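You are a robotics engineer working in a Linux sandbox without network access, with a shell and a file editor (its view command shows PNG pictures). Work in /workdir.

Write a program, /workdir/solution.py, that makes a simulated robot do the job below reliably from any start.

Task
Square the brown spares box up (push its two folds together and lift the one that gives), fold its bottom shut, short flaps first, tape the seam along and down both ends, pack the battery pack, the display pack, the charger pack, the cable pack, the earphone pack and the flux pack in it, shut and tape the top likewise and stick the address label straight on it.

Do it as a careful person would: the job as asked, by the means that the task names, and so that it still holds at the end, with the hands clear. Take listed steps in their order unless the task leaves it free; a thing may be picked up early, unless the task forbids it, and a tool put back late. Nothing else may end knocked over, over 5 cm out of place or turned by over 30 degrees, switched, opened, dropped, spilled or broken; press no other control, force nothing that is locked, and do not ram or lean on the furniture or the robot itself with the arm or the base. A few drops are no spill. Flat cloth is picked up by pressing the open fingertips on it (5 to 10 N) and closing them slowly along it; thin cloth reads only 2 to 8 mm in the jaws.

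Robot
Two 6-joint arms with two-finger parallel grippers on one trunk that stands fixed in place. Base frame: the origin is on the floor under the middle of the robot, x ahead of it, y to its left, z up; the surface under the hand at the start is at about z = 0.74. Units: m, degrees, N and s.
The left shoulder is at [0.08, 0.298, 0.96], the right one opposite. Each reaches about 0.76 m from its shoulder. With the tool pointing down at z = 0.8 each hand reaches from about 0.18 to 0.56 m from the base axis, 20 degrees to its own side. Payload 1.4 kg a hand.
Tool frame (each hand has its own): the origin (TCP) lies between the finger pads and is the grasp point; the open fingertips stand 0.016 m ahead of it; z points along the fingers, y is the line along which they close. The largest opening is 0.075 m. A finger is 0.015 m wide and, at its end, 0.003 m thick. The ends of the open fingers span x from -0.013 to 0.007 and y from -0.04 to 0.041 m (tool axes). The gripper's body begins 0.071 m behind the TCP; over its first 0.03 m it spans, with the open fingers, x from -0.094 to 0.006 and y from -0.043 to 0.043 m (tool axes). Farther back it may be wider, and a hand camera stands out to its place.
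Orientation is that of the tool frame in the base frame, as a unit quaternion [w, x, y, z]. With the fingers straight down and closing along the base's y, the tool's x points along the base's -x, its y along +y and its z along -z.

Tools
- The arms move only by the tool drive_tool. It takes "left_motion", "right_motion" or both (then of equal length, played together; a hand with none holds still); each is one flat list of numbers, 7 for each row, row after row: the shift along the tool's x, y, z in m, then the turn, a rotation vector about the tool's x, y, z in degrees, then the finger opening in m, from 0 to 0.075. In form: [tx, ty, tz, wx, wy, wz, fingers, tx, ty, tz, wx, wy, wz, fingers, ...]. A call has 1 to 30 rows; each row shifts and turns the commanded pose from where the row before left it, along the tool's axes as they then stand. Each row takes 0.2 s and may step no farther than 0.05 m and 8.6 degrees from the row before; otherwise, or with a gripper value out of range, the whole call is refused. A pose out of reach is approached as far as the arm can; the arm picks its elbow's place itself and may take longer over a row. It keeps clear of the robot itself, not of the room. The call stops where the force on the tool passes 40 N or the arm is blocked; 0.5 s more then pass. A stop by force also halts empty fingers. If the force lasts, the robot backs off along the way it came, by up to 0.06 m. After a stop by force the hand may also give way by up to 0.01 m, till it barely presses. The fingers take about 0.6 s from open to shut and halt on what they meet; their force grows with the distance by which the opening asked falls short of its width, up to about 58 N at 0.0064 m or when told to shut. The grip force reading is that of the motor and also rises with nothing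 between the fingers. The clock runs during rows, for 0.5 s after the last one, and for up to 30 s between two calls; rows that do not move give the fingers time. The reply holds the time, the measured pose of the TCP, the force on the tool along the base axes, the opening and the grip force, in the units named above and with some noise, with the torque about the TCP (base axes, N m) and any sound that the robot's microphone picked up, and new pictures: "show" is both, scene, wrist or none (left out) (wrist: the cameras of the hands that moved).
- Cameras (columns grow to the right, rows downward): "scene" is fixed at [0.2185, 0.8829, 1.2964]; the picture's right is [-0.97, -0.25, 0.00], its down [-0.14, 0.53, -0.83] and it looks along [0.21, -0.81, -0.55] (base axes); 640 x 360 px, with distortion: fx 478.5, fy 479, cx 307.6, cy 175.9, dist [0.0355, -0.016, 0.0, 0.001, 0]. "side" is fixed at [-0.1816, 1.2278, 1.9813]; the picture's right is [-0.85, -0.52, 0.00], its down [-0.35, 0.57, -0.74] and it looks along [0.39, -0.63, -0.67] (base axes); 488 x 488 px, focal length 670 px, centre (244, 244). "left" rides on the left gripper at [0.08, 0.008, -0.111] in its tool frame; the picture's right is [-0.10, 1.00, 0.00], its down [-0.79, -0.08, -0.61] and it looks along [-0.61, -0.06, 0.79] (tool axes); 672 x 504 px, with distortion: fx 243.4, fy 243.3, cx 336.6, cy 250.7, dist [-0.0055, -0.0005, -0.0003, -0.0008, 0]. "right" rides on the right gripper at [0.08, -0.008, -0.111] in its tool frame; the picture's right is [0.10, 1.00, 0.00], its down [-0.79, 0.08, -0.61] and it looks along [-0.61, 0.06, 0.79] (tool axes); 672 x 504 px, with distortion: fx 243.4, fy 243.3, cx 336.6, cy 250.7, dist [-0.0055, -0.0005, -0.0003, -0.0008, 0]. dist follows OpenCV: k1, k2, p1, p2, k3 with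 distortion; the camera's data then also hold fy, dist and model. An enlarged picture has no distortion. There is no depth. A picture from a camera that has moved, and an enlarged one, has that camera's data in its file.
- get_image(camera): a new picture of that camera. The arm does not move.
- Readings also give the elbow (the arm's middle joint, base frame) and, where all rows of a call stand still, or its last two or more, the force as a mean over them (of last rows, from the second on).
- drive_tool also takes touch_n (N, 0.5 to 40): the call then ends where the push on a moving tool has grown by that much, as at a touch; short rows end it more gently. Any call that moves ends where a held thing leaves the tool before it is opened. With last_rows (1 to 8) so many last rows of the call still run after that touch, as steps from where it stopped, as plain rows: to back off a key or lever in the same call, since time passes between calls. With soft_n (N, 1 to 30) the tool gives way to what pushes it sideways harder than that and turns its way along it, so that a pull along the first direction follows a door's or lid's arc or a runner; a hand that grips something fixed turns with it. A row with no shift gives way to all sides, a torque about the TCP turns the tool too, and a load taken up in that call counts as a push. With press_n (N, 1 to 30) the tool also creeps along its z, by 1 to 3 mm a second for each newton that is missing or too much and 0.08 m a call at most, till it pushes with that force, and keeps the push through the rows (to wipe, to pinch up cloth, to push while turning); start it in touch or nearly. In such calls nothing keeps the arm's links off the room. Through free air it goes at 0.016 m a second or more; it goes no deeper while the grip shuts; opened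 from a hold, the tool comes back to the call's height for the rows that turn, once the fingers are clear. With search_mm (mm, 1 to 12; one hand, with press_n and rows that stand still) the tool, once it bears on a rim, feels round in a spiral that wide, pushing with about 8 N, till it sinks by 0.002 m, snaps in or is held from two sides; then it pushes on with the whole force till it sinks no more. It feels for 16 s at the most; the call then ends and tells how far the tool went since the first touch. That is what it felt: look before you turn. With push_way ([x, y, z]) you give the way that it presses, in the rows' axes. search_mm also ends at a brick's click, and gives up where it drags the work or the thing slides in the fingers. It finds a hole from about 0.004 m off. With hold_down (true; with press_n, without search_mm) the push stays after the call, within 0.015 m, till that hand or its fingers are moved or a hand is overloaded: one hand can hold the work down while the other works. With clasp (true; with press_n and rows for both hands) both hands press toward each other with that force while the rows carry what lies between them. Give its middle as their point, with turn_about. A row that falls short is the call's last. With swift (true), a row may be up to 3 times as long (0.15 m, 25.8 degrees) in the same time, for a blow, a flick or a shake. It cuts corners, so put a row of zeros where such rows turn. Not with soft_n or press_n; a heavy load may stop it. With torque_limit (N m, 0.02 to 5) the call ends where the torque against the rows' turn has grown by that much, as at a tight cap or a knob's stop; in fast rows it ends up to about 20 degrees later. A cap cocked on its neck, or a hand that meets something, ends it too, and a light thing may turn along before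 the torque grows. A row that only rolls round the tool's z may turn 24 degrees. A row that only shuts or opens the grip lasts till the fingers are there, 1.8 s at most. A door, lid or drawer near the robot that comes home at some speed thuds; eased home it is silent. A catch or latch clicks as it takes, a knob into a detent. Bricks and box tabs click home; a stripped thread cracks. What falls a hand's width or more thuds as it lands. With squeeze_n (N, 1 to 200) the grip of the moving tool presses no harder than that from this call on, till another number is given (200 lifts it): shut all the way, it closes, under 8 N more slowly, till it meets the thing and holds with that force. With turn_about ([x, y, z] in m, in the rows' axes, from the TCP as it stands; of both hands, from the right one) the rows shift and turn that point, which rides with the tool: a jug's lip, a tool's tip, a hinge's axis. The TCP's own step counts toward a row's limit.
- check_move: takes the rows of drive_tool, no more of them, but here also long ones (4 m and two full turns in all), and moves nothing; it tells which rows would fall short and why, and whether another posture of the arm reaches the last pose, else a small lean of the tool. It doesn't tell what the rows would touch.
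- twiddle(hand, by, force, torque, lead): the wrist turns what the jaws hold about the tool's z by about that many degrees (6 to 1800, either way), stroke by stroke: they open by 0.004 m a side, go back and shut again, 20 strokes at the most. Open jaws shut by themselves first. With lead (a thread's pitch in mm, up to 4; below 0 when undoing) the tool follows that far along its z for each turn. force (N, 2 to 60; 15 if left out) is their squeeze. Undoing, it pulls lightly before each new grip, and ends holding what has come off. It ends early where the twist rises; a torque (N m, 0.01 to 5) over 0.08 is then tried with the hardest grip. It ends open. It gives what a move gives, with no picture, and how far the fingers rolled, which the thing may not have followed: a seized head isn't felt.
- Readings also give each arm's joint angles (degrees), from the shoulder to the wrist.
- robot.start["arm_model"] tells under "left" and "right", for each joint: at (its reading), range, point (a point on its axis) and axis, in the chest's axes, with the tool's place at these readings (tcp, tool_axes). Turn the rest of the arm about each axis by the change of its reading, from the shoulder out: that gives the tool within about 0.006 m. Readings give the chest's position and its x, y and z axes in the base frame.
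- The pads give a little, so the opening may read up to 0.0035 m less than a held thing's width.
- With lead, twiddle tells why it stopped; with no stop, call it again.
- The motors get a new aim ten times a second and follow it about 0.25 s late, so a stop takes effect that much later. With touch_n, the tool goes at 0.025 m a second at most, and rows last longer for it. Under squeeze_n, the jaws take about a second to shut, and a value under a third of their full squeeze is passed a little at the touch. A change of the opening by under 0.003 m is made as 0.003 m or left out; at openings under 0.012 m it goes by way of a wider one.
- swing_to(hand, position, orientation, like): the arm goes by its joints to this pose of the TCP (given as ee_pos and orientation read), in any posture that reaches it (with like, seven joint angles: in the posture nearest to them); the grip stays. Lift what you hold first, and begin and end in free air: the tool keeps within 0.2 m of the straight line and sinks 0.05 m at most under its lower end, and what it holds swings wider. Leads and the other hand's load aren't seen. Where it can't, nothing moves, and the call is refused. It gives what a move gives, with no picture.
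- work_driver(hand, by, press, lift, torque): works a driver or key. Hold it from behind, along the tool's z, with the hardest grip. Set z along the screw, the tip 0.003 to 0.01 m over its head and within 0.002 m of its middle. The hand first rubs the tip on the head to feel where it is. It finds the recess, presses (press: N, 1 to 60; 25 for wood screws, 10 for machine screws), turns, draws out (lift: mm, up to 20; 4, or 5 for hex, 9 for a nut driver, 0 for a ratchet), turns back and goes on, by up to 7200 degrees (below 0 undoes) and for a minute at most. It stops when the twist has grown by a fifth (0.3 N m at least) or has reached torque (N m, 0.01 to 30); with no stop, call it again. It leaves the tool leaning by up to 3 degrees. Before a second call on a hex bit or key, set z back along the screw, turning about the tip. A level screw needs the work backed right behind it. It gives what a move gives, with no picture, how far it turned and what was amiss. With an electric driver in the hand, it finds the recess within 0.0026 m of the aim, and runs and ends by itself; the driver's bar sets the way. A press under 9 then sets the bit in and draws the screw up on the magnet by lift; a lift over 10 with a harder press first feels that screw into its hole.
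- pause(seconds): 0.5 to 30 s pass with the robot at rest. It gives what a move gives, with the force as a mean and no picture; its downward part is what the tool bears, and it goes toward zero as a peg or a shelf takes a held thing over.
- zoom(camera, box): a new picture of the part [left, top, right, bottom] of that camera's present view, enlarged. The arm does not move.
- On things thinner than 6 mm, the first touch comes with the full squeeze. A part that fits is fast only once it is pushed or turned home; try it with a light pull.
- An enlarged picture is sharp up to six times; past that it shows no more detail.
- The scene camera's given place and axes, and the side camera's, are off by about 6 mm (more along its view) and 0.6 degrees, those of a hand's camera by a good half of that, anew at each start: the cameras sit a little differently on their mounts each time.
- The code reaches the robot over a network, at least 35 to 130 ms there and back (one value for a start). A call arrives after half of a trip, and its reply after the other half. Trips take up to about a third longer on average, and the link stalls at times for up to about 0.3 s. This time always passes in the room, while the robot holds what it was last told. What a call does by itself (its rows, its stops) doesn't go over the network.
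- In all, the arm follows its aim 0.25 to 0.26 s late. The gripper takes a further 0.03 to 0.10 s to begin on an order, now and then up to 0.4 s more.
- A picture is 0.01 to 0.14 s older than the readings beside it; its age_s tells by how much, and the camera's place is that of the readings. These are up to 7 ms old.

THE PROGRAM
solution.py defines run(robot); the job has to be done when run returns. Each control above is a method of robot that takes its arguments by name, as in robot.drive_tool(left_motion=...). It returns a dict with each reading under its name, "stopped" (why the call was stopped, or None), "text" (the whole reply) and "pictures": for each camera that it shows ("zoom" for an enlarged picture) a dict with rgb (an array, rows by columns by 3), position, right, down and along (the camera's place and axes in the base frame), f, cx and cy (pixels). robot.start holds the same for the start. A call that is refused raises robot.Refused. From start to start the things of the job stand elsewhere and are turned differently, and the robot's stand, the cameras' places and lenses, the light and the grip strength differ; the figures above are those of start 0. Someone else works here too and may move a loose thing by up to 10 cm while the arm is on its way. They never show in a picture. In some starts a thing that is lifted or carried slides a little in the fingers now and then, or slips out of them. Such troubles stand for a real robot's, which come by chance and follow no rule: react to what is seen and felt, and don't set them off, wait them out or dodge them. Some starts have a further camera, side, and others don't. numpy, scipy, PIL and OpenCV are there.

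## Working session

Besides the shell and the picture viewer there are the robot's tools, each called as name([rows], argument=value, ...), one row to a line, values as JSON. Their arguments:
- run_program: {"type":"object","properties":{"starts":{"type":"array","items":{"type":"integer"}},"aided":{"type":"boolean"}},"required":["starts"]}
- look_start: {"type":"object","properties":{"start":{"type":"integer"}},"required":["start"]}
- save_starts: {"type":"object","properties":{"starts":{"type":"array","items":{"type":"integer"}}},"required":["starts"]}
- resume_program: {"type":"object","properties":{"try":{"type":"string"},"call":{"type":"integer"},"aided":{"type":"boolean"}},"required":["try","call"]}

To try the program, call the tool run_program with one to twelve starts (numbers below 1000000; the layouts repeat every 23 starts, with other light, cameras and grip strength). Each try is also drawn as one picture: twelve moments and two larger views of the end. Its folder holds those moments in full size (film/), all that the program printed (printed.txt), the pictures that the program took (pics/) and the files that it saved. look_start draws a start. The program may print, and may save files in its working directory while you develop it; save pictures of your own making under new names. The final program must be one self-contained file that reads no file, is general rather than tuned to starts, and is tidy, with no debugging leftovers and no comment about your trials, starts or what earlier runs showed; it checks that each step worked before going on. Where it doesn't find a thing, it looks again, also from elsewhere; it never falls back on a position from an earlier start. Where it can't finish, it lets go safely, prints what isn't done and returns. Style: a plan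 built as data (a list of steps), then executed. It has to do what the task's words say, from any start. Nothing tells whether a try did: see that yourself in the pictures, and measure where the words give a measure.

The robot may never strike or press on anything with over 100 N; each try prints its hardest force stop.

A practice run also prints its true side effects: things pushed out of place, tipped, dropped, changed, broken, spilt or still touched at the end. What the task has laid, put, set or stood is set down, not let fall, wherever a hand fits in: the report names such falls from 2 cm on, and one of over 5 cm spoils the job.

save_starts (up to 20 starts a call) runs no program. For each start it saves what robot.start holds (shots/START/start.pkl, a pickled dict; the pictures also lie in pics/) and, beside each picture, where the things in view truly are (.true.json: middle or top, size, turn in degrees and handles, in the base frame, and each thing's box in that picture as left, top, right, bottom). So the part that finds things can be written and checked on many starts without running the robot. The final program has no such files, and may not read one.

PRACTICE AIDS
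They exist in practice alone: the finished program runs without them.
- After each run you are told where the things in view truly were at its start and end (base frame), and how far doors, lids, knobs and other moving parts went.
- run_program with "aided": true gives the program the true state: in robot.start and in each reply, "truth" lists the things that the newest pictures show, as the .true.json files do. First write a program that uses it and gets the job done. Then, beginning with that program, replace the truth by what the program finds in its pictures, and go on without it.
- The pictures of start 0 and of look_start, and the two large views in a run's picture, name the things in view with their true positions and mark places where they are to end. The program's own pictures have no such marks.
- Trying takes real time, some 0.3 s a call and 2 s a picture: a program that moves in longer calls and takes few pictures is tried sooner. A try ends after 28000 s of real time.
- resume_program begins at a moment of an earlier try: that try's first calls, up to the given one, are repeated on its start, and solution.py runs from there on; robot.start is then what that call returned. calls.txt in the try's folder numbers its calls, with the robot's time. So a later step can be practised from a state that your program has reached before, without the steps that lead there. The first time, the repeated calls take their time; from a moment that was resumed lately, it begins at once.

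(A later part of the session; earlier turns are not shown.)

```bash
cd /workdir && cat prog/c_job.py prog/z_plan.py prog/dev.py
```

```text
# ---------------------------------------------------------------- the job


class Job:
    """What is known about the things on the table, and the ways to look at them."""

    def __init__(self, robot):
        self.body = Body(robot)
        self.left, self.right = self.arms = self.body.arms
        self.stock = {arm: Viewpoints(arm) for arm in self.arms}
        self.survey = []
        self.box = None

    def picture(self, arm):
        return View(arm, self.body.call('get_image', camera=arm.name)['pictures'][arm.name])

    def look(self, targets, avoid=(), floor=CLEAR):
        """Takes each hand to where it sees its points, and a picture there."""
        self.body.rise(*targets, height=floor + 0.01)
        self.body.swing({arm: self.stock[arm].best(points, floor, avoid=[view.reading for view in avoid if view.arm is arm])
                         for arm, points in targets.items()}, floor)
        return [self.picture(arm) for arm in targets]


def balance(views, measure, tint):
    """Sets each camera's colour cast so that what is measured in its views has this tint, as a rule."""
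    for arm in {view.arm for view in views}:
        arm.cast = arm.cast + np.median(np.hstack([measure(view).reshape(3, -1) for view in views if view.arm is arm]), 1) - tint


def find(views, shape, colour, region, yaws):
    """The place and yaw of a thing that lies on the table within the region, or None."""
    low, high = np.concatenate(shape).min(0), np.concatenate(shape).max(0)
    body = printed(colour) if low[2] == 0 else colour
    image = plan_view(views, body, TABLE + high[2]) * region
    if body is not colour:
        tinted = cv2.GaussianBlur(plan_view(views, colour, TABLE + high[2] / 2), (0, 0), 0.015 / CELL)
        image = image * plan_view(views, body, TABLE + 0.003) * ramp(tinted, 0.05, 0.25)
    for _ in range(3):
        guess, score = find_shape(image, shape, yaws)
        turns = (0, 90) if 0 < abs((high - low) @ (X - Y)) < 0.035 else (0,)
        fit = max((align(views, lambda *pose: placed(shape, *pose), guess + turn * Z, (0.015, 0.015, 20), body, (20, 14, 8, 5, 3, 3), spacing=4)
                   for turn in turns), key=lambda fit: fit.share)
        log('find', colour.__name__, guess, score, fit.values, fit.share, fit.count)
        if score > 0.15 and fit.share > 0.6 and fit.count > 15:
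            return fit.values
        image = image * ~footprint(placed(shape, *guess), 0.01)
    return None


def calibrate(job):
    """Finds the flat box, and from many views of it the errors of the joints and camera mounts."""
    for arm in job.arms:
        arm.opening = 0
    views, middle = [], patch(0.2, 0.66, -0.26, 0.3)
    for _ in range(2):
        views += job.look({arm: middle for arm in job.arms}, views)
    balance(views, lambda view: view.tints()[:, 440:500, 300:400], GRIPPER_TINT)
    rough = find_shape(plan_view(views, brown, TABLE + 0.008), lying_tube(0, 0, 0, 2), range(-150, 30, 4))[0]
    fit = align(views, lying_tube, (*rough, 2), (0.02, 0.02, 5, 0.01), brown, (30, 22, 14, 8, 5, 3, 3))
    log('rough', rough, fit[:4])
    corners = lying_tube(*fit.values).reshape(-1, 3)
    corners = corners[cv2.convexHull(corners[:, :2].astype(np.float32), returnPoints=False)[:, 0]]
    for k in range(10):
        ends = {arm: corners[corners[:, 1] * arm.side > fit.values[1] * arm.side] for arm in job.arms}
        views += job.look({arm: corners if k < 5 else ends[arm] for arm in job.arms}, views, LOW_CLEAR)
    inside = placed([patch(-0.15, 0.15, -0.09, 0.09, 0.008)], *fit.values[:3])[0][None]
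    balance(views, lambda view: view.tints_at(inside), CARD_TINT)
    fit = align(views, lying_tube, fit.values, (0.02, 0.02, 5, 0.01), brown, (30, 22, 14, 8, 5))
    fit = align(views, lying_tube, fit.values, (1e-4, 1e-4, 0.02, 0.01), brown, (30, 22, 14, 8, 5, 3, 3), learn=True)
    log('fine', fit[:4])
    job.survey, job.box = views, fit.values


def map_table(job, views):
    top = plan_view(views, cream, TABLE)
    near, way = find_edge(top, [vec(x, 0, 0) for x in np.arange(0.11, 0.48, 0.002)], 0, 0.42)
    side, left = find_edge(top, [near + 0.3 * way + y * Y for y in np.arange(-0.64, -0.3, 0.002)], 90, 0.27)
    depth = (GRID - near) @ way
    job.edge, job.wall, job.table = near[0], side[1], (depth > 0) & (depth < 0.65) & ((GRID - side) @ left > 0)
    job.gun = find(views, GUN_SHAPE, scarlet, job.table & (GRID[..., 1] < 0.1), range(-180, 180, 8))
    job.label = find(views, LABEL_SHAPE, white, job.table & (GRID[..., 1] < job.wall + 0.26), range(-180, 0, 10))
    loose = job.table & (GRID[..., 1] > job.wall + 0.25) & ~footprint(placed(GUN_SHAPE, *job.gun), 0.04) & (depth < 0.5) & (GRID[..., 1] < 0.63)
    job.packs = {name: find(views, pack_shape(pack), pack.colour, loose, range(0, 180, 15)) for name, pack in PACKS.items()}
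PLAN = [
    ('find the box', calibrate),
]


def run(robot):
    job = Job(robot)
    for name, step, *arguments in PLAN:
        step(job, *arguments)


# ======== development only
import pickle, json, base64, zlib, traceback, time
np.set_printoptions(suppress=True, precision=4, linewidth=220)
DEV = dict(n=0, T={}, job=None)
def fmt(a):
    if isinstance(a, (float, np.floating)): return f'{a:.4g}'
    if isinstance(a, (tuple, list)): return '(' + ' '.join(map(fmt, a)) + ')'
    if isinstance(a, np.ndarray): return '[' + ' '.join(fmt(x) for x in a) + ']'
    return str(a)
def log(*a):
    with open('log.txt', 'a') as f: f.write(f"[{DEV['n']}] " + ' '.join(map(fmt, a)) + '\n')
def note(r):
    for t in r.get('truth') or []: DEV['T'][t['name'].replace('brown spares ', '')] = dict(t, n=DEV['n'])
def state(fresh=4):
    T = {k: v for k, v in DEV['T'].items() if v['n'] > DEV['n'] - fresh}; t = T.get('box', {})
    N = {k.replace('back', 'kack'): v['now'] for k, v in T.items() if 'now' in v}
    th = [v if 'kack' not in k else round(180 - v, 1) for k, v in N.items() if 'wall' in k]
    c = ''
    if t and t['tilt'] > 80:
        o = [vec(*T[k]['centre']) for k in ('box left wall', 'box back wall', 'box right wall') if k in T]; f = vec(*t['centre']); v = cross(Z, heading(t['yaw']))
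        if o and th: s = np.sign((o[0] - f) @ v); c = f + 0.077 * v * s + 0.075 * cos(th[0]) * heading(t['yaw'])
    return f"T: c={fmt(c)} front={t.get('centre')} yaw={t.get('yaw')} tilt={t.get('tilt')} th={th[:1]} " + ' '.join(f"{''.join(w[0] for w in k.split()[1:3]).upper()}={v:.0f}" for k, v in sorted(N.items()) if 'flap' in k and abs(v) > 2)
def peek(tag='', cams=('scene', 'side')):
    if not DEV['T']: return
    b = DEV['job'].body
    for c in cams:
        if c in DEV['cams']: b.call('get_image', camera=c)
    log(tag, state(len(cams)))
def rep(tag, *arms):
    for a in arms or DEV['job'].arms:
        log(tag, a.name[0], 'tip', a.at().round(3), 'e', ((a.at() - a.goal().place) * 1000).round(), 'F', DEV['job'].body.reply[a.name + '_force'], 'g', a.width)
def zoom(p, half=0.15, cam='scene'):
    P = DEV['cams'].get(cam)
    if P is None: return
    hh, w = (360, 640) if cam == 'scene' else (488, 488)
    d = np.array(p) - P['position']; z = d @ P['along']; u = P['cx'] + P['f'] * (d @ P['right']) / z; v = P['cy'] + P['f'] * (d @ P['down']) / z
    a = min(max(P['f'] * half / z, w / 12), w / 2 - 1); b = a * hh / w; u = np.clip(u, a, w - a); v = np.clip(v, b, hh - b)
    DEV['job'].body.call('zoom', camera=cam, box=[int(u - a), int(v - b), int(u + a), int(v + b)])
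_call = Body.call
def call(self, control, **a):
    DEV['n'] += 1; r = _call(self, control, **a); note(r)
    if control != 'zoom':
        ex = [l for l in r['text'].split('\n') if not l.startswith(('left', 'right', 'chest', 'clock', 'taken', 'stops so far', 'heard: rip'))]
        if ex: log('TEXT', ex)
    for c, P in (r.get('pictures') or {}).items():
        P = dict(P, cam=a.get('camera', c), zoom=control == 'zoom', n=DEV['n'], truth=r.get('truth'), arms={m.name: {k: v for k, v in m.__dict__.items()} for m in self.arms})
        P['jpg'] = cv2.imencode('.png', P.pop('rgb'), [cv2.IMWRITE_PNG_COMPRESSION, 1])[1]
        with open('shots.pkl', 'ab') as f: pickle.dump(P, f)
    return r
Body.call = call
_play = Body.play
def play(self, paths):
    for arm, path in paths.items():
        m = [arm.margin(g) for g in path]
        if min(m) < -0.5: log('REACH', arm.name, traceback.extract_stack()[-3].name, traceback.extract_stack()[-2].name, int(np.argmin(m)), len(m), round(min(m)), arm.solve(path[int(np.argmin(m))]).round())
    return _play(self, paths)
Body.play = play
def plain(x):
    if isinstance(x, Arm): return ('ARM', x.name)
    if isinstance(x, tuple) and hasattr(x, '_fields'): return ('NT', type(x).__name__, [plain(y) for y in x])
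    if isinstance(x, dict): return {k: plain(v) for k, v in x.items()}
    if isinstance(x, list): return [plain(v) for v in x]
    if hasattr(x, '__dict__') and type(x).__name__ in globals(): return ('OBJ', type(x).__name__, plain(x.__dict__))
    return x
def rich(x, job):
    if isinstance(x, tuple) and x and isinstance(x[0], str):
        if x[0] == 'ARM': return getattr(job, x[1])
        if x[0] == 'NT': return globals()[x[1]](*[rich(y, job) for y in x[2]])
        if x[0] == 'OBJ': o = object.__new__(globals()[x[1]]); o.__dict__.update(rich(x[2], job)); return o
    if isinstance(x, dict): return {k: rich(v, job) for k, v in x.items()}
    if isinstance(x, list): return [rich(v, job) for v in x]
    return x
def checkpoint(job, k):
    S = dict(k=k, n=DEV['n'], T=DEV['T'], cams=DEV['cams'], arms=[a.__dict__ for a in job.arms], reply={k: v for k, v in job.body.reply.items() if k not in ('pictures', 'truth', 'arm_model')},
             job=plain({k: v for k, v in job.__dict__.items() if k not in ('body', 'left', 'right', 'arms', 'stock', 'survey')}))
    with open('state.txt', 'a') as f: f.write(f"{k} {DEV['n']} {base64.b64encode(zlib.compress(pickle.dumps(S))).decode()}\n")
_Job = Job.__init__
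def init(job, robot):
    S = RESUME and pickle.loads(zlib.decompress(base64.b64decode(RESUME)))
    if S: robot.start.update(S['reply'])
    _Job(job, robot); DEV['job'] = job; DEV['first'] = 0
    if S:
        for a, d in zip(job.arms, S['arms']): a.__dict__.update(d)
        job.__dict__.update(rich(S['job'], job)); DEV.update(n=S['n'], T=S['T'], cams=S['cams'], first=S['k'])
    else:
        DEV['cams'] = {c: {k: v for k, v in P.items() if k != 'rgb'} for c, P in robot.start['pictures'].items() if c in ('scene', 'side')}; note(robot.start)
Job.__init__ = init
def watched(k, name, step):
    def go(job, *a):
        if k < DEV['first'] or k >= LAST: return
        checkpoint(job, k); log(f'==== {k} {name}  clock', job.body.reply['clock']); t = time.process_time()
        try: out = step(job, *a)
        except Trouble as e: log('TROUBLE', e); peek(); raise
        except Exception: log(traceback.format_exc()); raise
        log('done', state(), 'cpu', time.process_time() - t)
        if k + 1 == min(LAST, len(PLAN)): checkpoint(job, k + 1)
        return out
    return go
PLAN[:] = [(s[0], watched(k, s[0], s[1]), *s[2:]) for k, s in enumerate(PLAN)]
```

```bash
cd /workdir && cat src/ctl0.py; cat exp/h.py
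```

```text
BAND=V(0.25,1.0,0.8,1.12,1.05,0.75)
STIFF=np.radians(1)*V(80,80,80,10,10,10)
TIP=V(0,0,0.016)
class B:
    def __init__(s,robot):
        s.r=robot; s.last=robot.start; s.T={}; s.n=0; s.pics=[]
        s.load={h:None for h in SIDE}
        if RESUME:
            st=RESUME; s.n=st['n']; s.g=st['g']; s.T=st['T']; s.fixed=st['fixed']; s.last=st['last']
            s.aim={h:np.array(q) for h,q in st['aim'].items()}; s.want={h:np.array(q) for h,q in st['want'].items()}
            s.load={h:l and (l[0],np.array(l[1])) for h,l in st['load'].items()}
        else:
            s.fixed={c:{k:(v.tolist() if hasattr(v,'tolist') else v) for k,v in P.items() if k!='rgb'} for c,P in robot.start['pictures'].items()}
            s.aim={h:s.q(h) for h in SIDE}; s.want={h:s.q(h) for h in SIDE}; s.g={h:0.075 for h in SIDE}
        s.note(robot.start)
    def save(s):
        with open('state.jsonl','a') as f: f.write(json.dumps(dict(n=s.n,g=s.g,aim={h:q.tolist() for h,q in s.aim.items()},want={h:q.tolist() for h,q in s.want.items()},load={h:l and (l[0],l[1].tolist()) for h,l in s.load.items()},T=s.T,fixed=s.fixed,last={k:v for k,v in s.last.items() if k not in('pictures','text','truth','arm_model')}))+'\n')
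    def note(s,r):
        for t in r.get('truth',[]) or []: s.T[t['name'].replace('brown spares ','')]=t
    def q(s,h): return ik(h,np.array(s.last[h+'_ee_pos']),quat2R(s.last[h+'_orientation']))[0]*0.5+0.5*six(s.last[h+'_joint angles'])
    def pose(s,h): return fk(h,s.q(h))
    def goal(s,h): return fk(h,s.want[h])
    def rep(s,tag,hs=('left','right')):
        for h in hs:
            p,R=s.pose(h); cp,cR=s.goal(h)
            print(f"[{s.n}] {tag} {h[0]} tip={(p+R@TIP).round(3)} e={((p-cp)*1000).round(0)} re={rvec(R@cR.T).round(0)} F={s.last[h+'_force']} g={s.last[h+'_grip_width']}")
    def call(s,name,**a):
        s.n+=1; r=getattr(s.r,name)(**a); s.note(r)
        if 'left_ee_pos' in r: s.last=r
        if name!='zoom':
            ex=[l for l in r['text'].split('\n') if not l.startswith(('left','right','chest','clock','taken','stops so far','heard'))]
            if ex: print('   TEXT',ex)
        for c,P in (r.get('pictures') or {}).items():
            cam=a.get('camera',c)
            with open('shots.pkl','ab') as f: pickle.dump(dict(P,cam=cam,n=s.n,q={h:s.q(h) for h in SIDE},aim=dict(s.aim),g={h:s.last[h+'_grip_width'] for h in SIDE},truth=r.get('truth')),f)
        s.save()
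        return r
    def zoom(s,cam,p,half):
        if cam in SIDE:
            t,R=s.pose(cam); sg=SIDE[cam]
            P=dict(position=t+R@V(0.08,0.008*sg,-0.111),right=R@V(-0.1*sg,1,0),down=R@V(-0.79,-0.08*sg,-0.61),along=R@V(-0.61,-0.06*sg,0.79),f=243.4,cx=336.6,cy=250.7); w,hh=672,504
        else: P={k:np.array(v) for k,v in s.fixed[cam].items()}; hh,w=(360,640) if cam=='scene' else (488,488)
        d=np.array(p)-P['position']; z=d@P['along']; u=P['cx']+P['f']*(d@P['right'])/z; v=P['cy']+P['f']*(d@P['down'])/z
        a=min(max(P['f']*half/z,w/12),w/2-1); b=a*hh/w
        u=np.clip(u,a,w-a); v=np.clip(v,b,hh-b)
        return s.call('zoom',camera=cam,box=[int(u-a),int(v-b),int(u+a),int(v+b)])
    def move(s,step=0.03,turn=7,show=None,n=None,push={},**goals):
        N=1
        for h,(p,R,*g) in goals.items():
            p0,R0=s.goal(h)
            N=max(N,int(np.ceil(np.linalg.norm(np.array(p)-p0)/step)),int(np.ceil(np.linalg.norm(rvec(R0.T@R))/turn)))
        if n: N=n
        paths={}
        for h,(p,R,*g) in goals.items():
            p0,R0=s.goal(h); rv=rvec(R0.T@R)
            paths[h]=[(p0+(np.array(p)-p0)*k/N,R0@expm(rv*k/N),g[0] if g else s.g[h]) for k in range(1,N+1)]
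        return s.play(paths,show,push)
    def play(s,paths,show=None,push={}):
        J={}
        for h,P in paths.items():
            sol=[ik(h,p,R) for p,R,*_ in P]; m=[x[1] for x in sol]
            if min(m)<0: print('   REACH',h,np.argmin(m),len(m),round(min(m)),sol[np.argmin(m)][0].round(0))
            J[h]=[(x[0],w[2],w[3] if len(w)>3 else push.get(h)) for x,w in zip(sol,P)]
        return s.joints(J,show)
    def swing(s,show=None,**goals):
        N=max(int(np.abs(q-s.want[h]).max()/6)+1 for h,q in goals.items())
        return s.joints({h:[(s.want[h]+(q-s.want[h])*k/N,s.g[h],None) for k in range(1,N+1)] for h,q in goals.items()},show)
    def joints(s,J,show=None,**kw):
        A={}
        for h,P in J.items():
            at=s.q(h); lead=None; A[h]=[]
            for q,g,f in P:
                ff=np.zeros(6)
                if s.load[h]: ff+=torques(h,q,s.load[h][1],s.load[h][0]*Z)/STIFF
                if f is not None: ff+=torques(h,q,f[0],f[1])/STIFF
                go=np.abs(q-at)>0.08
                lead=np.where(go,BAND*0.95*np.sign(q-at),0 if lead is None else lead); at=np.where(go,q,at)
                A[h].append((np.clip(q+lead+ff,LO+0.3,HI-0.3),g))
            s.want[h]=P[-1][0]
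        return s.send(A,show,**kw)
    def send(s,A,show=None,**kw):
        rows={h:[] for h in A}; aims={h:[] for h in A}; prev=dict(s.aim)
        for k in range(len(next(iter(A.values())))):
            m=1
            for h in A:
                (p0,R0),(p,R)=fk(h,prev[h]),fk(h,A[h][k][0])
                m=max(m,int(np.linalg.norm(p-p0)/0.045)+1,int(np.linalg.norm(rvec(R0.T@R))/8)+1)
            for h in A:
                q0=prev[h]
                for i in range(1,m+1):
                    q=q0+(A[h][k][0]-q0)*i/m; (p0,R0),(p,R)=fk(h,prev[h]),fk(h,q)
                    rows[h].append([*(R0.T@(p-p0)),*rvec(R0.T@R),A[h][k][1]]); aims[h].append(q); prev[h]=q
        N=len(next(iter(rows.values())))
        for i in range(0,N,30):
            a=dict(kw)
            for h in A:
                a[h+'_motion']=[float(v) for r in rows[h][i:i+30] for v in r]; s.aim[h]=aims[h][i:i+30][-1]; s.g[h]=rows[h][i:i+30][-1][6]
            if show and i+30>=N: a['show']=show
            s.call('drive_tool',**a)
            if s.last['stopped']:
                print('   STOP',s.last['stopped'])
                for h in SIDE: s.aim[h]=s.q(h); s.want[h]=s.q(h)
                s.save(); break
        return s.last
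    def grip(s,h,g,show=None,**kw): return s.send({h:[(s.aim[h],g)]*2},show,**kw)
    def trim(s,*hs,show=None):
        """feeds the remaining joint errors back"""
        A={}
        for h in hs:
            e=s.want[h]-s.q(h); A[h]=[(s.aim[h]+e,s.g[h])]*2
        return s.send(A,show)
def tipP(t,R): return t-R@TIP,R
def boxrep(b,cam='scene'):
    old=b.T; b.T={}
    b.call('get_image',camera=cam); T=b.T; b.T={**old,**T}
    t=T.get('box',{}); N={k.replace('back','kack'):v['now'] for k,v in T.items() if 'now' in v}
    th=[v if 'kack' not in k else round(180-v,1) for k,v in N.items() if 'wall' in k]
    print('   box',t.get('centre'),t.get('yaw'),t.get('tilt'),'th',th[:1],' '.join(f"{''.join(w[0] for w in k.split()[1:3]).upper()}={v:.0f}" for k,v in sorted(N.items()) if 'flap' in k and abs(v)>2))
ROLLER=V(0.1415,-0.0505,0)
def grasp(beta,gx=-0.07,flip=False):
    z=V(sind(beta),0,-cosd(beta)); x=V(-cosd(beta),0,-sind(beta))
    return V(gx,-0.018,-0.009),frame(z,-x if flip else x)
def gunR(d,n):
    gx=-Z*cosd(n)+d*sind(n); gy=-Z*sind(n)-d*cosd(n)
    return np.column_stack([gx,gy,cross(gx,gy)])
def tool(G,roller,Rg): return roller+Rg@(G[0]-ROLLER),Rg@G[1]
def look(b,pic=False):
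    b.T={k:v for k,v in b.T.items() if not k.startswith('box')}; b.call('get_image',camera='side'); T=dict(b.T); boxrep(b); b.T={**T,**b.T}
    t=b.T.get('box inside')
    if t: print('   inside',t['top'],t['yaw'])
def tip(b,h): p,R=b.pose(h); return p+R@TIP
def boxpose(b,hinge=0.909):
    t=b.T['box inside']; c=V(*t['top']); c[2]=hinge; u=az(t['yaw']); u*=-np.sign(u[1]); return c,u,cross(Z,u)
def clasp(b,m,u,gap,F=0,**k):
    v=cross(Z,u); H=lambda s: frame(s*u*0.6-0.75*Z+0.33*v,-v)
    b.move(left=(*tipP(m-(0.1135+gap)*u,H(1)),0),right=(*tipP(m+(0.1135+gap)*u,H(-1)),0),push=dict(left=(TIP,F*u),right=(TIP,-F*u)),**k)
GF=grasp(0,-0.05,True); RT=GF[1].T@(ROLLER-GF[0])
def gunrep(b,tag,c,u,cam='scene'):
    v=cross(Z,u); m,M=b.pose('right'); Rg=M@GF[1].T; r=m+M@RT-c
    old=b.T.pop('red tape gun',None); b.call('get_image',camera=cam); t=b.T.get('red tape gun'); s=''
    if t:
        hd=V(*t['handles'][0]); g=V(*t['centre']); pc=m+Rg@(-GF[0]); ph=m+Rg@(V(-0.094,-0.018,0)-GF[0])
        s=f" centre err {((g-pc)@np.column_stack([u,v,Z])*1000).round()} handle err {((hd-ph)@np.column_stack([u,v,Z])*1000).round()}"
    F=V(*b.last['right_force']); bx=b.T['box']; 
    print(f"[{b.n}] {tag} roller uvz={(V(r@u,r@v,r[2])*1000).round()} n={np.degrees(np.arctan2(-Rg[2,1],-Rg[2,0])):.0f} Fuvz={V(F@u,F@v,F[2]).round(0)}{s} box {bx['centre']} {bx['yaw']} {bx['tilt']}",' '.join(f"{k[4].upper()}={t['now']:.0f}" for k,t in b.T.items() if k.startswith(('box front','box back')) and 'flap' in k and t['now']>5))
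def lookat(b,h,cam,target,half=0.1,roll=0):
    """places the camera at cam, with the target in the clear upper part of the view"""
    a=unit(target-cam); side=unit(cross(Z,a)); 
    z=rot(side,-62)@a; R=frame(z,-cross(z,side)); 
    if R[2,0]>0: R=frame(z,cross(z,side))
    p=cam-R@V(0.08,0,-0.111); q,m=ik(h,p,R); print('lookat',q.round(),round(m)); b.swing(**{h:q}); b.zoom(h,target,half)
def compliance(h,q,point):
    J=np.array([torques(h,q,point,e) for e in np.eye(3)]); return np.radians(J/STIFF@J.T)
class Roll:
    """closed-loop roller: place along the path and sideways held by an adapted force, a set force along the normal"""
    def __init__(s,b,c,u): s.b=b; s.c=c; s.u=u; s.v=cross(Z,u); s.T=0; s.S=0; s.log=[]
    def at(s):
        m,M=s.b.pose('right'); r=m+M@RT-s.c; return V(r@s.u,r@s.v,r[2])
    def world(s,a): return a[0]*s.u+a[1]*s.v+a[2]*Z
    def step(s,p,a,n,N,gain=0.6,free=False,rows=1):
        """p: place (u,v,z); a: the normal's angle, 0 first wall, 90 top, 180 last wall"""
        b=s.b; nr=V(cosd(a),0,sind(a)); t=V(-sind(a),0,cosd(a)); p=np.array(p,float)
        if not free: p=p+nr*np.clip((s.at()-p)@nr,-0.012,0.012)
        F=s.world(-N*nr+s.T*t+s.S*Y)
        b.play(dict(right=[(*tool(GF,s.c+s.world(p),gunR(-s.u,n)),0,(RT,F))]*rows))
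        e=p-s.at(); e-=nr*(e@nr); dF=np.linalg.solve(compliance('right',b.want['right'],RT),s.world(e))
        Fm=V(*b.last['right_force'])+V(0,0,3.6); snd=[l[7:] for l in b.last['text'].split('\n') if l.startswith('heard')]
        print(f"{b.n} a={a:.0f} n={n:.0f} at={(s.at()*1000).round()} e={e@t*1000:.0f},{e[1]*1000:.0f} N={N:.1f} T={s.T:.1f} S={s.S:.1f} Fn={Fm@s.world(nr):.0f} Ft={Fm@s.world(t):.0f}",*snd)
        s.T+=gain*dF@s.world(t); s.S+=gain*dF@s.v
        return e@t
def fit(h,t,z,x,need=8):
    """tool pose with the tips at t, leaned forward as far as the wrist needs it"""
    e=unit((t-V(0.06,0.3*SIDE[h],0))*V(1,1,0)); best=None
    for lean in np.arange(0,0.8,0.04):
        R=frame(unit(z)+lean*e,x); m=ik(h,*tipP(t,R))[1]
        if m>=need: return tipP(t,R)
        if best is None or m>best[0]: best=m,R
    return tipP(t,best[1])
def clasp(b,m,u,gap,F=0,**k):
    v=cross(Z,u)
    b.move(left=(*fit('left',m-(0.1135+gap)*u,u*0.6-0.75*Z+0.2*v,-v),0),right=(*fit('right',m+(0.1135+gap)*u,-u*0.6-0.75*Z+0.2*v,-v),0),push=dict(left=(TIP,F*u),right=(TIP,-F*u)),**k)
def servo(b,F,gain=0.6,fmax=14,rows=1,tag='',**goals):
    b.play({h:[(t-R@o,R,g,(o,F[h]))]*rows for h,(t,R,g,o) in goals.items()}); s=''
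    for h,(t,R,g,o) in goals.items():
        p,M=b.pose(h); e=t-(p+M@o); s+=f' {h[0]} e={(e@b.A*1000).round()} F={(F[h]@b.A).round(1)}'
        f=F[h]+gain*np.linalg.solve(compliance(h,b.want[h],o),e); F[h]=f*min(1,fmax/np.linalg.norm(f))
    print(b.n,tag,s)
def put(t,R,g,o): return t-R@o,R,g
def point(b,h,o): p,M=b.pose(h); return p+M@o
def fold(b,c,w,H,R,g,o,beta,S,Rs,gs,os,r=0.055,half=0.075):
    """folds the flap on the side w of the box with hand H while S backs the other wall"""
    u=cross(w,Z); back=c-(half+0.002)*w-0.012*Z; f=1.5; fr=fu=0; Fs=np.zeros(3); phi=-6; shift=0
    off=lambda p: 0.002+(0.075-r)*np.tan(np.radians(max(beta-p,0)))
    for k in range(40):
        aim=min(phi+12,93); e=Z*cosd(aim)-w*sind(aim); n=w*cosd(aim)+Z*sind(aim)
        hinge=c+(half+shift)*w; t=hinge+r*e+off(aim)*n
        model=np.interp(aim,[0,10,50],[0,2,6]); F=-(f+model)*n+fr*e+fu*u
        b.play({H:[(t-R@o,R,g,(o,F))],S:[(back-Rs@os,Rs,gs,(os,Fs-w*(F@w)*0.85))]})
        es=back-point(b,S,os); shift=np.clip(-es@w,-0.02,0.02); d=point(b,H,o)-c-(half+shift)*w
        raw=np.degrees(np.arctan2(-d@w,d[2])); rad=np.hypot(d@w,d[2]); P=np.arange(-30,120.); last=phi
        phi=np.interp(raw,P-np.degrees(np.arctan2([off(p) for p in P],r)),P)
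        er=(np.hypot(r,off(phi))-rad)*(Z*cosd(phi)-w*sind(phi))-u*(d@u)
        dF=0.6*np.linalg.solve(compliance(H,b.want[H],o),er); fr=np.clip(fr+dF@e,-4,4); fu=np.clip(fu+dF@u,-3,3)
        f=np.clip(f+0.12*(8-(phi-last)),-3,8)
        Fs=Fs+0.4*np.linalg.solve(compliance(S,b.want[S],os),es); Fs=np.clip(Fs,-3,3)
        print(f'{b.n} phi={phi:.0f} r={rad*1000:.0f} u={d@u*1000:.0f} shift={shift*1000:.0f} f={f+model:.1f} fr={fr:.1f} Fs={(Fs@b.A).round(1)}')
        if k%4==3: boxrep(b)
        if phi>80 and phi-last<1.5: break
    b.call('pause',seconds=3); boxrep(b)
    t=point(b,H,o); b.move(**{H:put(t,R,g,o),S:put(back-0.02*w,Rs,gs,os)},n=2); b.move(**{H:put(t+0.075*Z,R,g,o)},step=0.015)
def holdA(b,c,u,at=-0.02,N=22):
    v=cross(Z,u); R=frame(u*sind(45)-Z*cosd(45),-u); t=c+at*u
    b.move(left=put(t+0.075*Z,R,0.07,TIP)); b.move(left=put(t+0.04*Z,R,0.07,TIP),step=0.012)
    F=np.zeros(3)
    for z,f,g in((0.03,2,0.07),(0.02,7,0.06),(0.01,12,0.05),(0,16,0.044),(0,N,0.044)):
        b.play(dict(left=[(*put(t+z*Z,R,g,TIP),(TIP,F-f*Z))]*2)); e=(t-tip(b,'left')); print(b.n,'hold',(e@b.A*1000).round(),end=''); e[2]=0
        F+=0.6*np.linalg.solve(compliance('left',b.want['left'],TIP),e); boxrep(b)
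def pickgun(b,gun):
    H='right'; g=V(*gun['centre']); Rg=rot(Z,gun['yaw']); p,R=g+Rg@GF[0],Rg@GF[1]
    b.move(right=(V(0.34,-0.16,1.0),frame(-Z+0.4*X,-X),0.05))
    q=ik(H,p+0.1*Z,R)[0]; b.swing(right=q); b.move(right=(p+0.03*Z,R)); b.move(right=(p-0.002*Z,R),step=0.008); b.grip(H,0); b.rep('grip',[H])
    b.load[H]=(4.8,V(0.08,0,0))
    b.move(right=(p+0.14*Z,R))
def holdB(b,c,u,at=-0.01,N=18):
    v=cross(Z,u); R=frame(u*0.45-Z-0.55*v,-u); t=c+at*u+0.058*v; p,M=b.goal('left')
    b.move(left=(p,M),n=2); b.move(left=(p+0.015*Z,M),n=1); b.move(left=put(t+0.015*Z,R,0,TIP)); b.move(left=put(t+0.002*Z,R,0,TIP),n=2)
    F=np.zeros(3)
    for f in (3,9,N):
        b.play(dict(left=[(*put(t,R,0,TIP),(TIP,F-f*Z))]*2)); e=(t-tip(b,'left')); print(b.n,'holdB',(e@b.A*1000).round()); e[2]=0
        F+=0.6*np.linalg.solve(compliance('left',b.want['left'],TIP),e)
def parkgun(b,gun):
    H='right'; g=V(*gun['centre']); Rg=rot(Z,gun['yaw']); p,R=g+Rg@GF[0],Rg@GF[1]
    b.swing(right=ik(H,p+0.16*Z,R)[0]); b.move(right=(p+0.03*Z,R)); b.rep('above',[H]); b.move(right=(p,R),step=0.006); b.load[H]=None; b.move(right=(p,R),n=3); b.rep('down',[H])
    b.grip(H,0.05); b.move(right=(p+0.1*Z,R)); b.swing(right=ik(H,V(0.34,-0.2,1.0),frame(-Z+0.4*X,-X))[0])
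def shove(b,c0,yaw0,c1,yaw1,z,F=3):
    u=az(yaw0); m=V(*c0[:2],z)
    clasp(b,m+V(0,0,0.99-z),u,0.04); clasp(b,m,u,0.015); clasp(b,m,u,0,F,n=3)
    for k in np.linspace(0,1,int(abs(yaw1-yaw0)/8)+3)[1:]: clasp(b,V(*(c0[:2]+(c1[:2]-c0[:2])*k),z),az(yaw0+(yaw1-yaw0)*k),0,F,n=2)
    m=V(*c1[:2],z); u=az(yaw1); clasp(b,m,u,0.02,n=3); return m,u
def yawof(u): return np.degrees(np.arctan2(u[1],u[0]))
def home(b,*hs): b.move(**{h:(V(0.33,0.24*SIDE[h],1.0),frame(-Z+0.4*X,-X)) for h in hs})
def pick(b,t,off=0.008,depth=0.009):
    c=V(*t['centre']); top=c+Z*t['size'][2]/2; e=unit((c-V(0.06,0.3,0))*V(1,1,0)); best=None
    for lean in range(0,45,3):
        for k in (90,-90):
            x=az(t['yaw']+k); R=frame(-Z*cosd(lean)+x*np.sign(x@e)*sind(lean),x); p=tipP(top+off*x-depth*Z,R)[0]; m=min(ik('left',p+dz*Z,R)[1] for dz in(0,0.04))
            if best is None or m>best[0]: best=m,p,R,lean
        if best[0]>5: break
    m,p,R,lean=best; print('pick',t['name'],round(m),lean); b.g['left']=0.07
    up=fit('left',p+0.2*Z,R[:,2],R[:,0]); b.swing(left=ik('left',*up)[0]); b.move(left=(p+0.035*Z,R)); b.move(left=(p,R),step=0.012); b.trim('left'); b.rep('at',['left'])
    b.grip('left',0,squeeze_n=14); b.move(left=(p+0.04*Z,R)); b.move(left=up); print('   held',b.last['left_grip_width'],b.last['left_grasp_force'])
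def place(b,c,u,du,row,z,g):
    v=cross(Z,u); x=row*v; R=frame(-Z+0.16*x+0.0*u,x); t=V(*c[:2],0)+du*u; H='left'
    b.swing(left=ik(H,*fit(H,t+0.02*x+0.96*Z,R[:,2],x))[0]); b.move(left=fit(H,t+0.025*x+0.89*Z,R[:,2],x,4)); b.move(left=fit(H,t+0.04*x+0.85*Z,R[:,2],x,4),step=0.015); b.move(left=tipP(t+0.04*x+max(z,0.8)*Z,R),step=0.012); b.trim(H)
    b.move(left=tipP(t+0.04*x+z*Z,R),step=0.008); b.rep('low',[H]); b.zoom('scene',c,0.16)
    b.grip(H,g+0.006); b.move(left=fit(H,t+0.04*x+0.85*Z,R[:,2],x,4),step=0.02); b.move(left=fit(H,t+0.025*x+0.96*Z,R[:,2],x))
def boxpose(b,hinge=0.909):
    t=b.T['box']; u=az(t['yaw']); u*=-np.sign(u[1]); v=cross(Z,u); f=V(*t['centre'])
    o=[V(*b.T[k]['centre']) for k in('box left wall','box back wall','box right wall') if k in b.T][0]
    c=f+0.0755*v*np.sign((o-f)@v); c[2]=hinge; return c,u,v
def place(b,c,u,du,row,t,floor):
    v=cross(Z,u); x=row*v; R=frame(-Z+0.16*x,x); m=V(*c[:2],0)+du*u; H='left'; w,l,h=t['size']; out=0.069-l/2+0.011; z=floor+h-0.008
    b.swing(left=ik(H,*fit(H,m+0.02*x+0.96*Z,R[:,2],x))[0]); b.move(left=fit(H,m+0.025*x+0.89*Z,R[:,2],x,4)); b.move(left=fit(H,m+(out-0.008)*x+0.85*Z,R[:,2],x,4),step=0.015); zz=min(z+0.028,max(z+0.004,0.80))
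    b.move(left=tipP(m+(out-0.008)*x+zz*Z,R),step=0.012); b.trim(H); b.move(left=tipP(m+(out+0.004)*x+zz*Z,R),n=3)
    b.move(left=tipP(m+(out+0.001)*x+(z-0.002)*Z,R),step=0.008); b.rep('low',[H])
    b.grip(H,w+0.007); b.move(left=fit(H,m+(out-0.005)*x+0.85*Z,R[:,2],x,4),step=0.02); b.move(left=fit(H,m+0.025*x+0.96*Z,R[:,2],x))
def shorts(b,c,u,top=150,roll=0):
    v=cross(Z,u)
    def F(s,phi,r,out=0,f=0):
        tilt=np.interp(phi,[90,150],[18,12]); t=c+s*u*(0.11+out-r*sind(phi))+Z*r*cosd(phi)+0.003*v; h='left' if s<0 else 'right'
        return (*fit(h,t,-Z*cosd(tilt)-s*u*sind(tilt)+0.25*v,-v*cosd(roll)+s*u*sind(roll),4),0,(TIP,-f*(s*u*cosd(phi)+Z*sind(phi))))
    both=lambda P:{h:[F(s,p,r,0,f) for p,r,f in P] for h,s in(('left',-1),('right',1))}
    b.move(left=F(-1,0,0.12,out=0.03)[:3],right=F(1,0,0.12,out=0.03)[:3]); b.move(left=F(-1,0,0.055,out=0.02)[:3],right=F(1,0,0.055,out=0.02)[:3])
    for a,e in((0,45),(45,90),(90,top-7)):
        b.play(both([(p,np.interp(p,[0,60,150],[0.055,0.052,0.044]),np.interp(p,[0,30,150],[2,7,7])) for p in np.arange(a,e,7.5)+7.5])); b.rep(e); look(b)
    b.call('pause',seconds=8); look(b); b.zoom('side',c,0.2)
    for P in(((145,0.048,3),(137,0.053,1),(130,0.058,0)),((120,0.064,0),(110,0.068,0),(100,0.068,0),(85,0.068,0),(60,0.06,0),(30,0.06,0))):
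        b.play(both(P))
    b.move(left=F(-1,0,0.12,out=0.03)[:3],right=F(1,0,0.12,out=0.03)[:3]); look(b)
```

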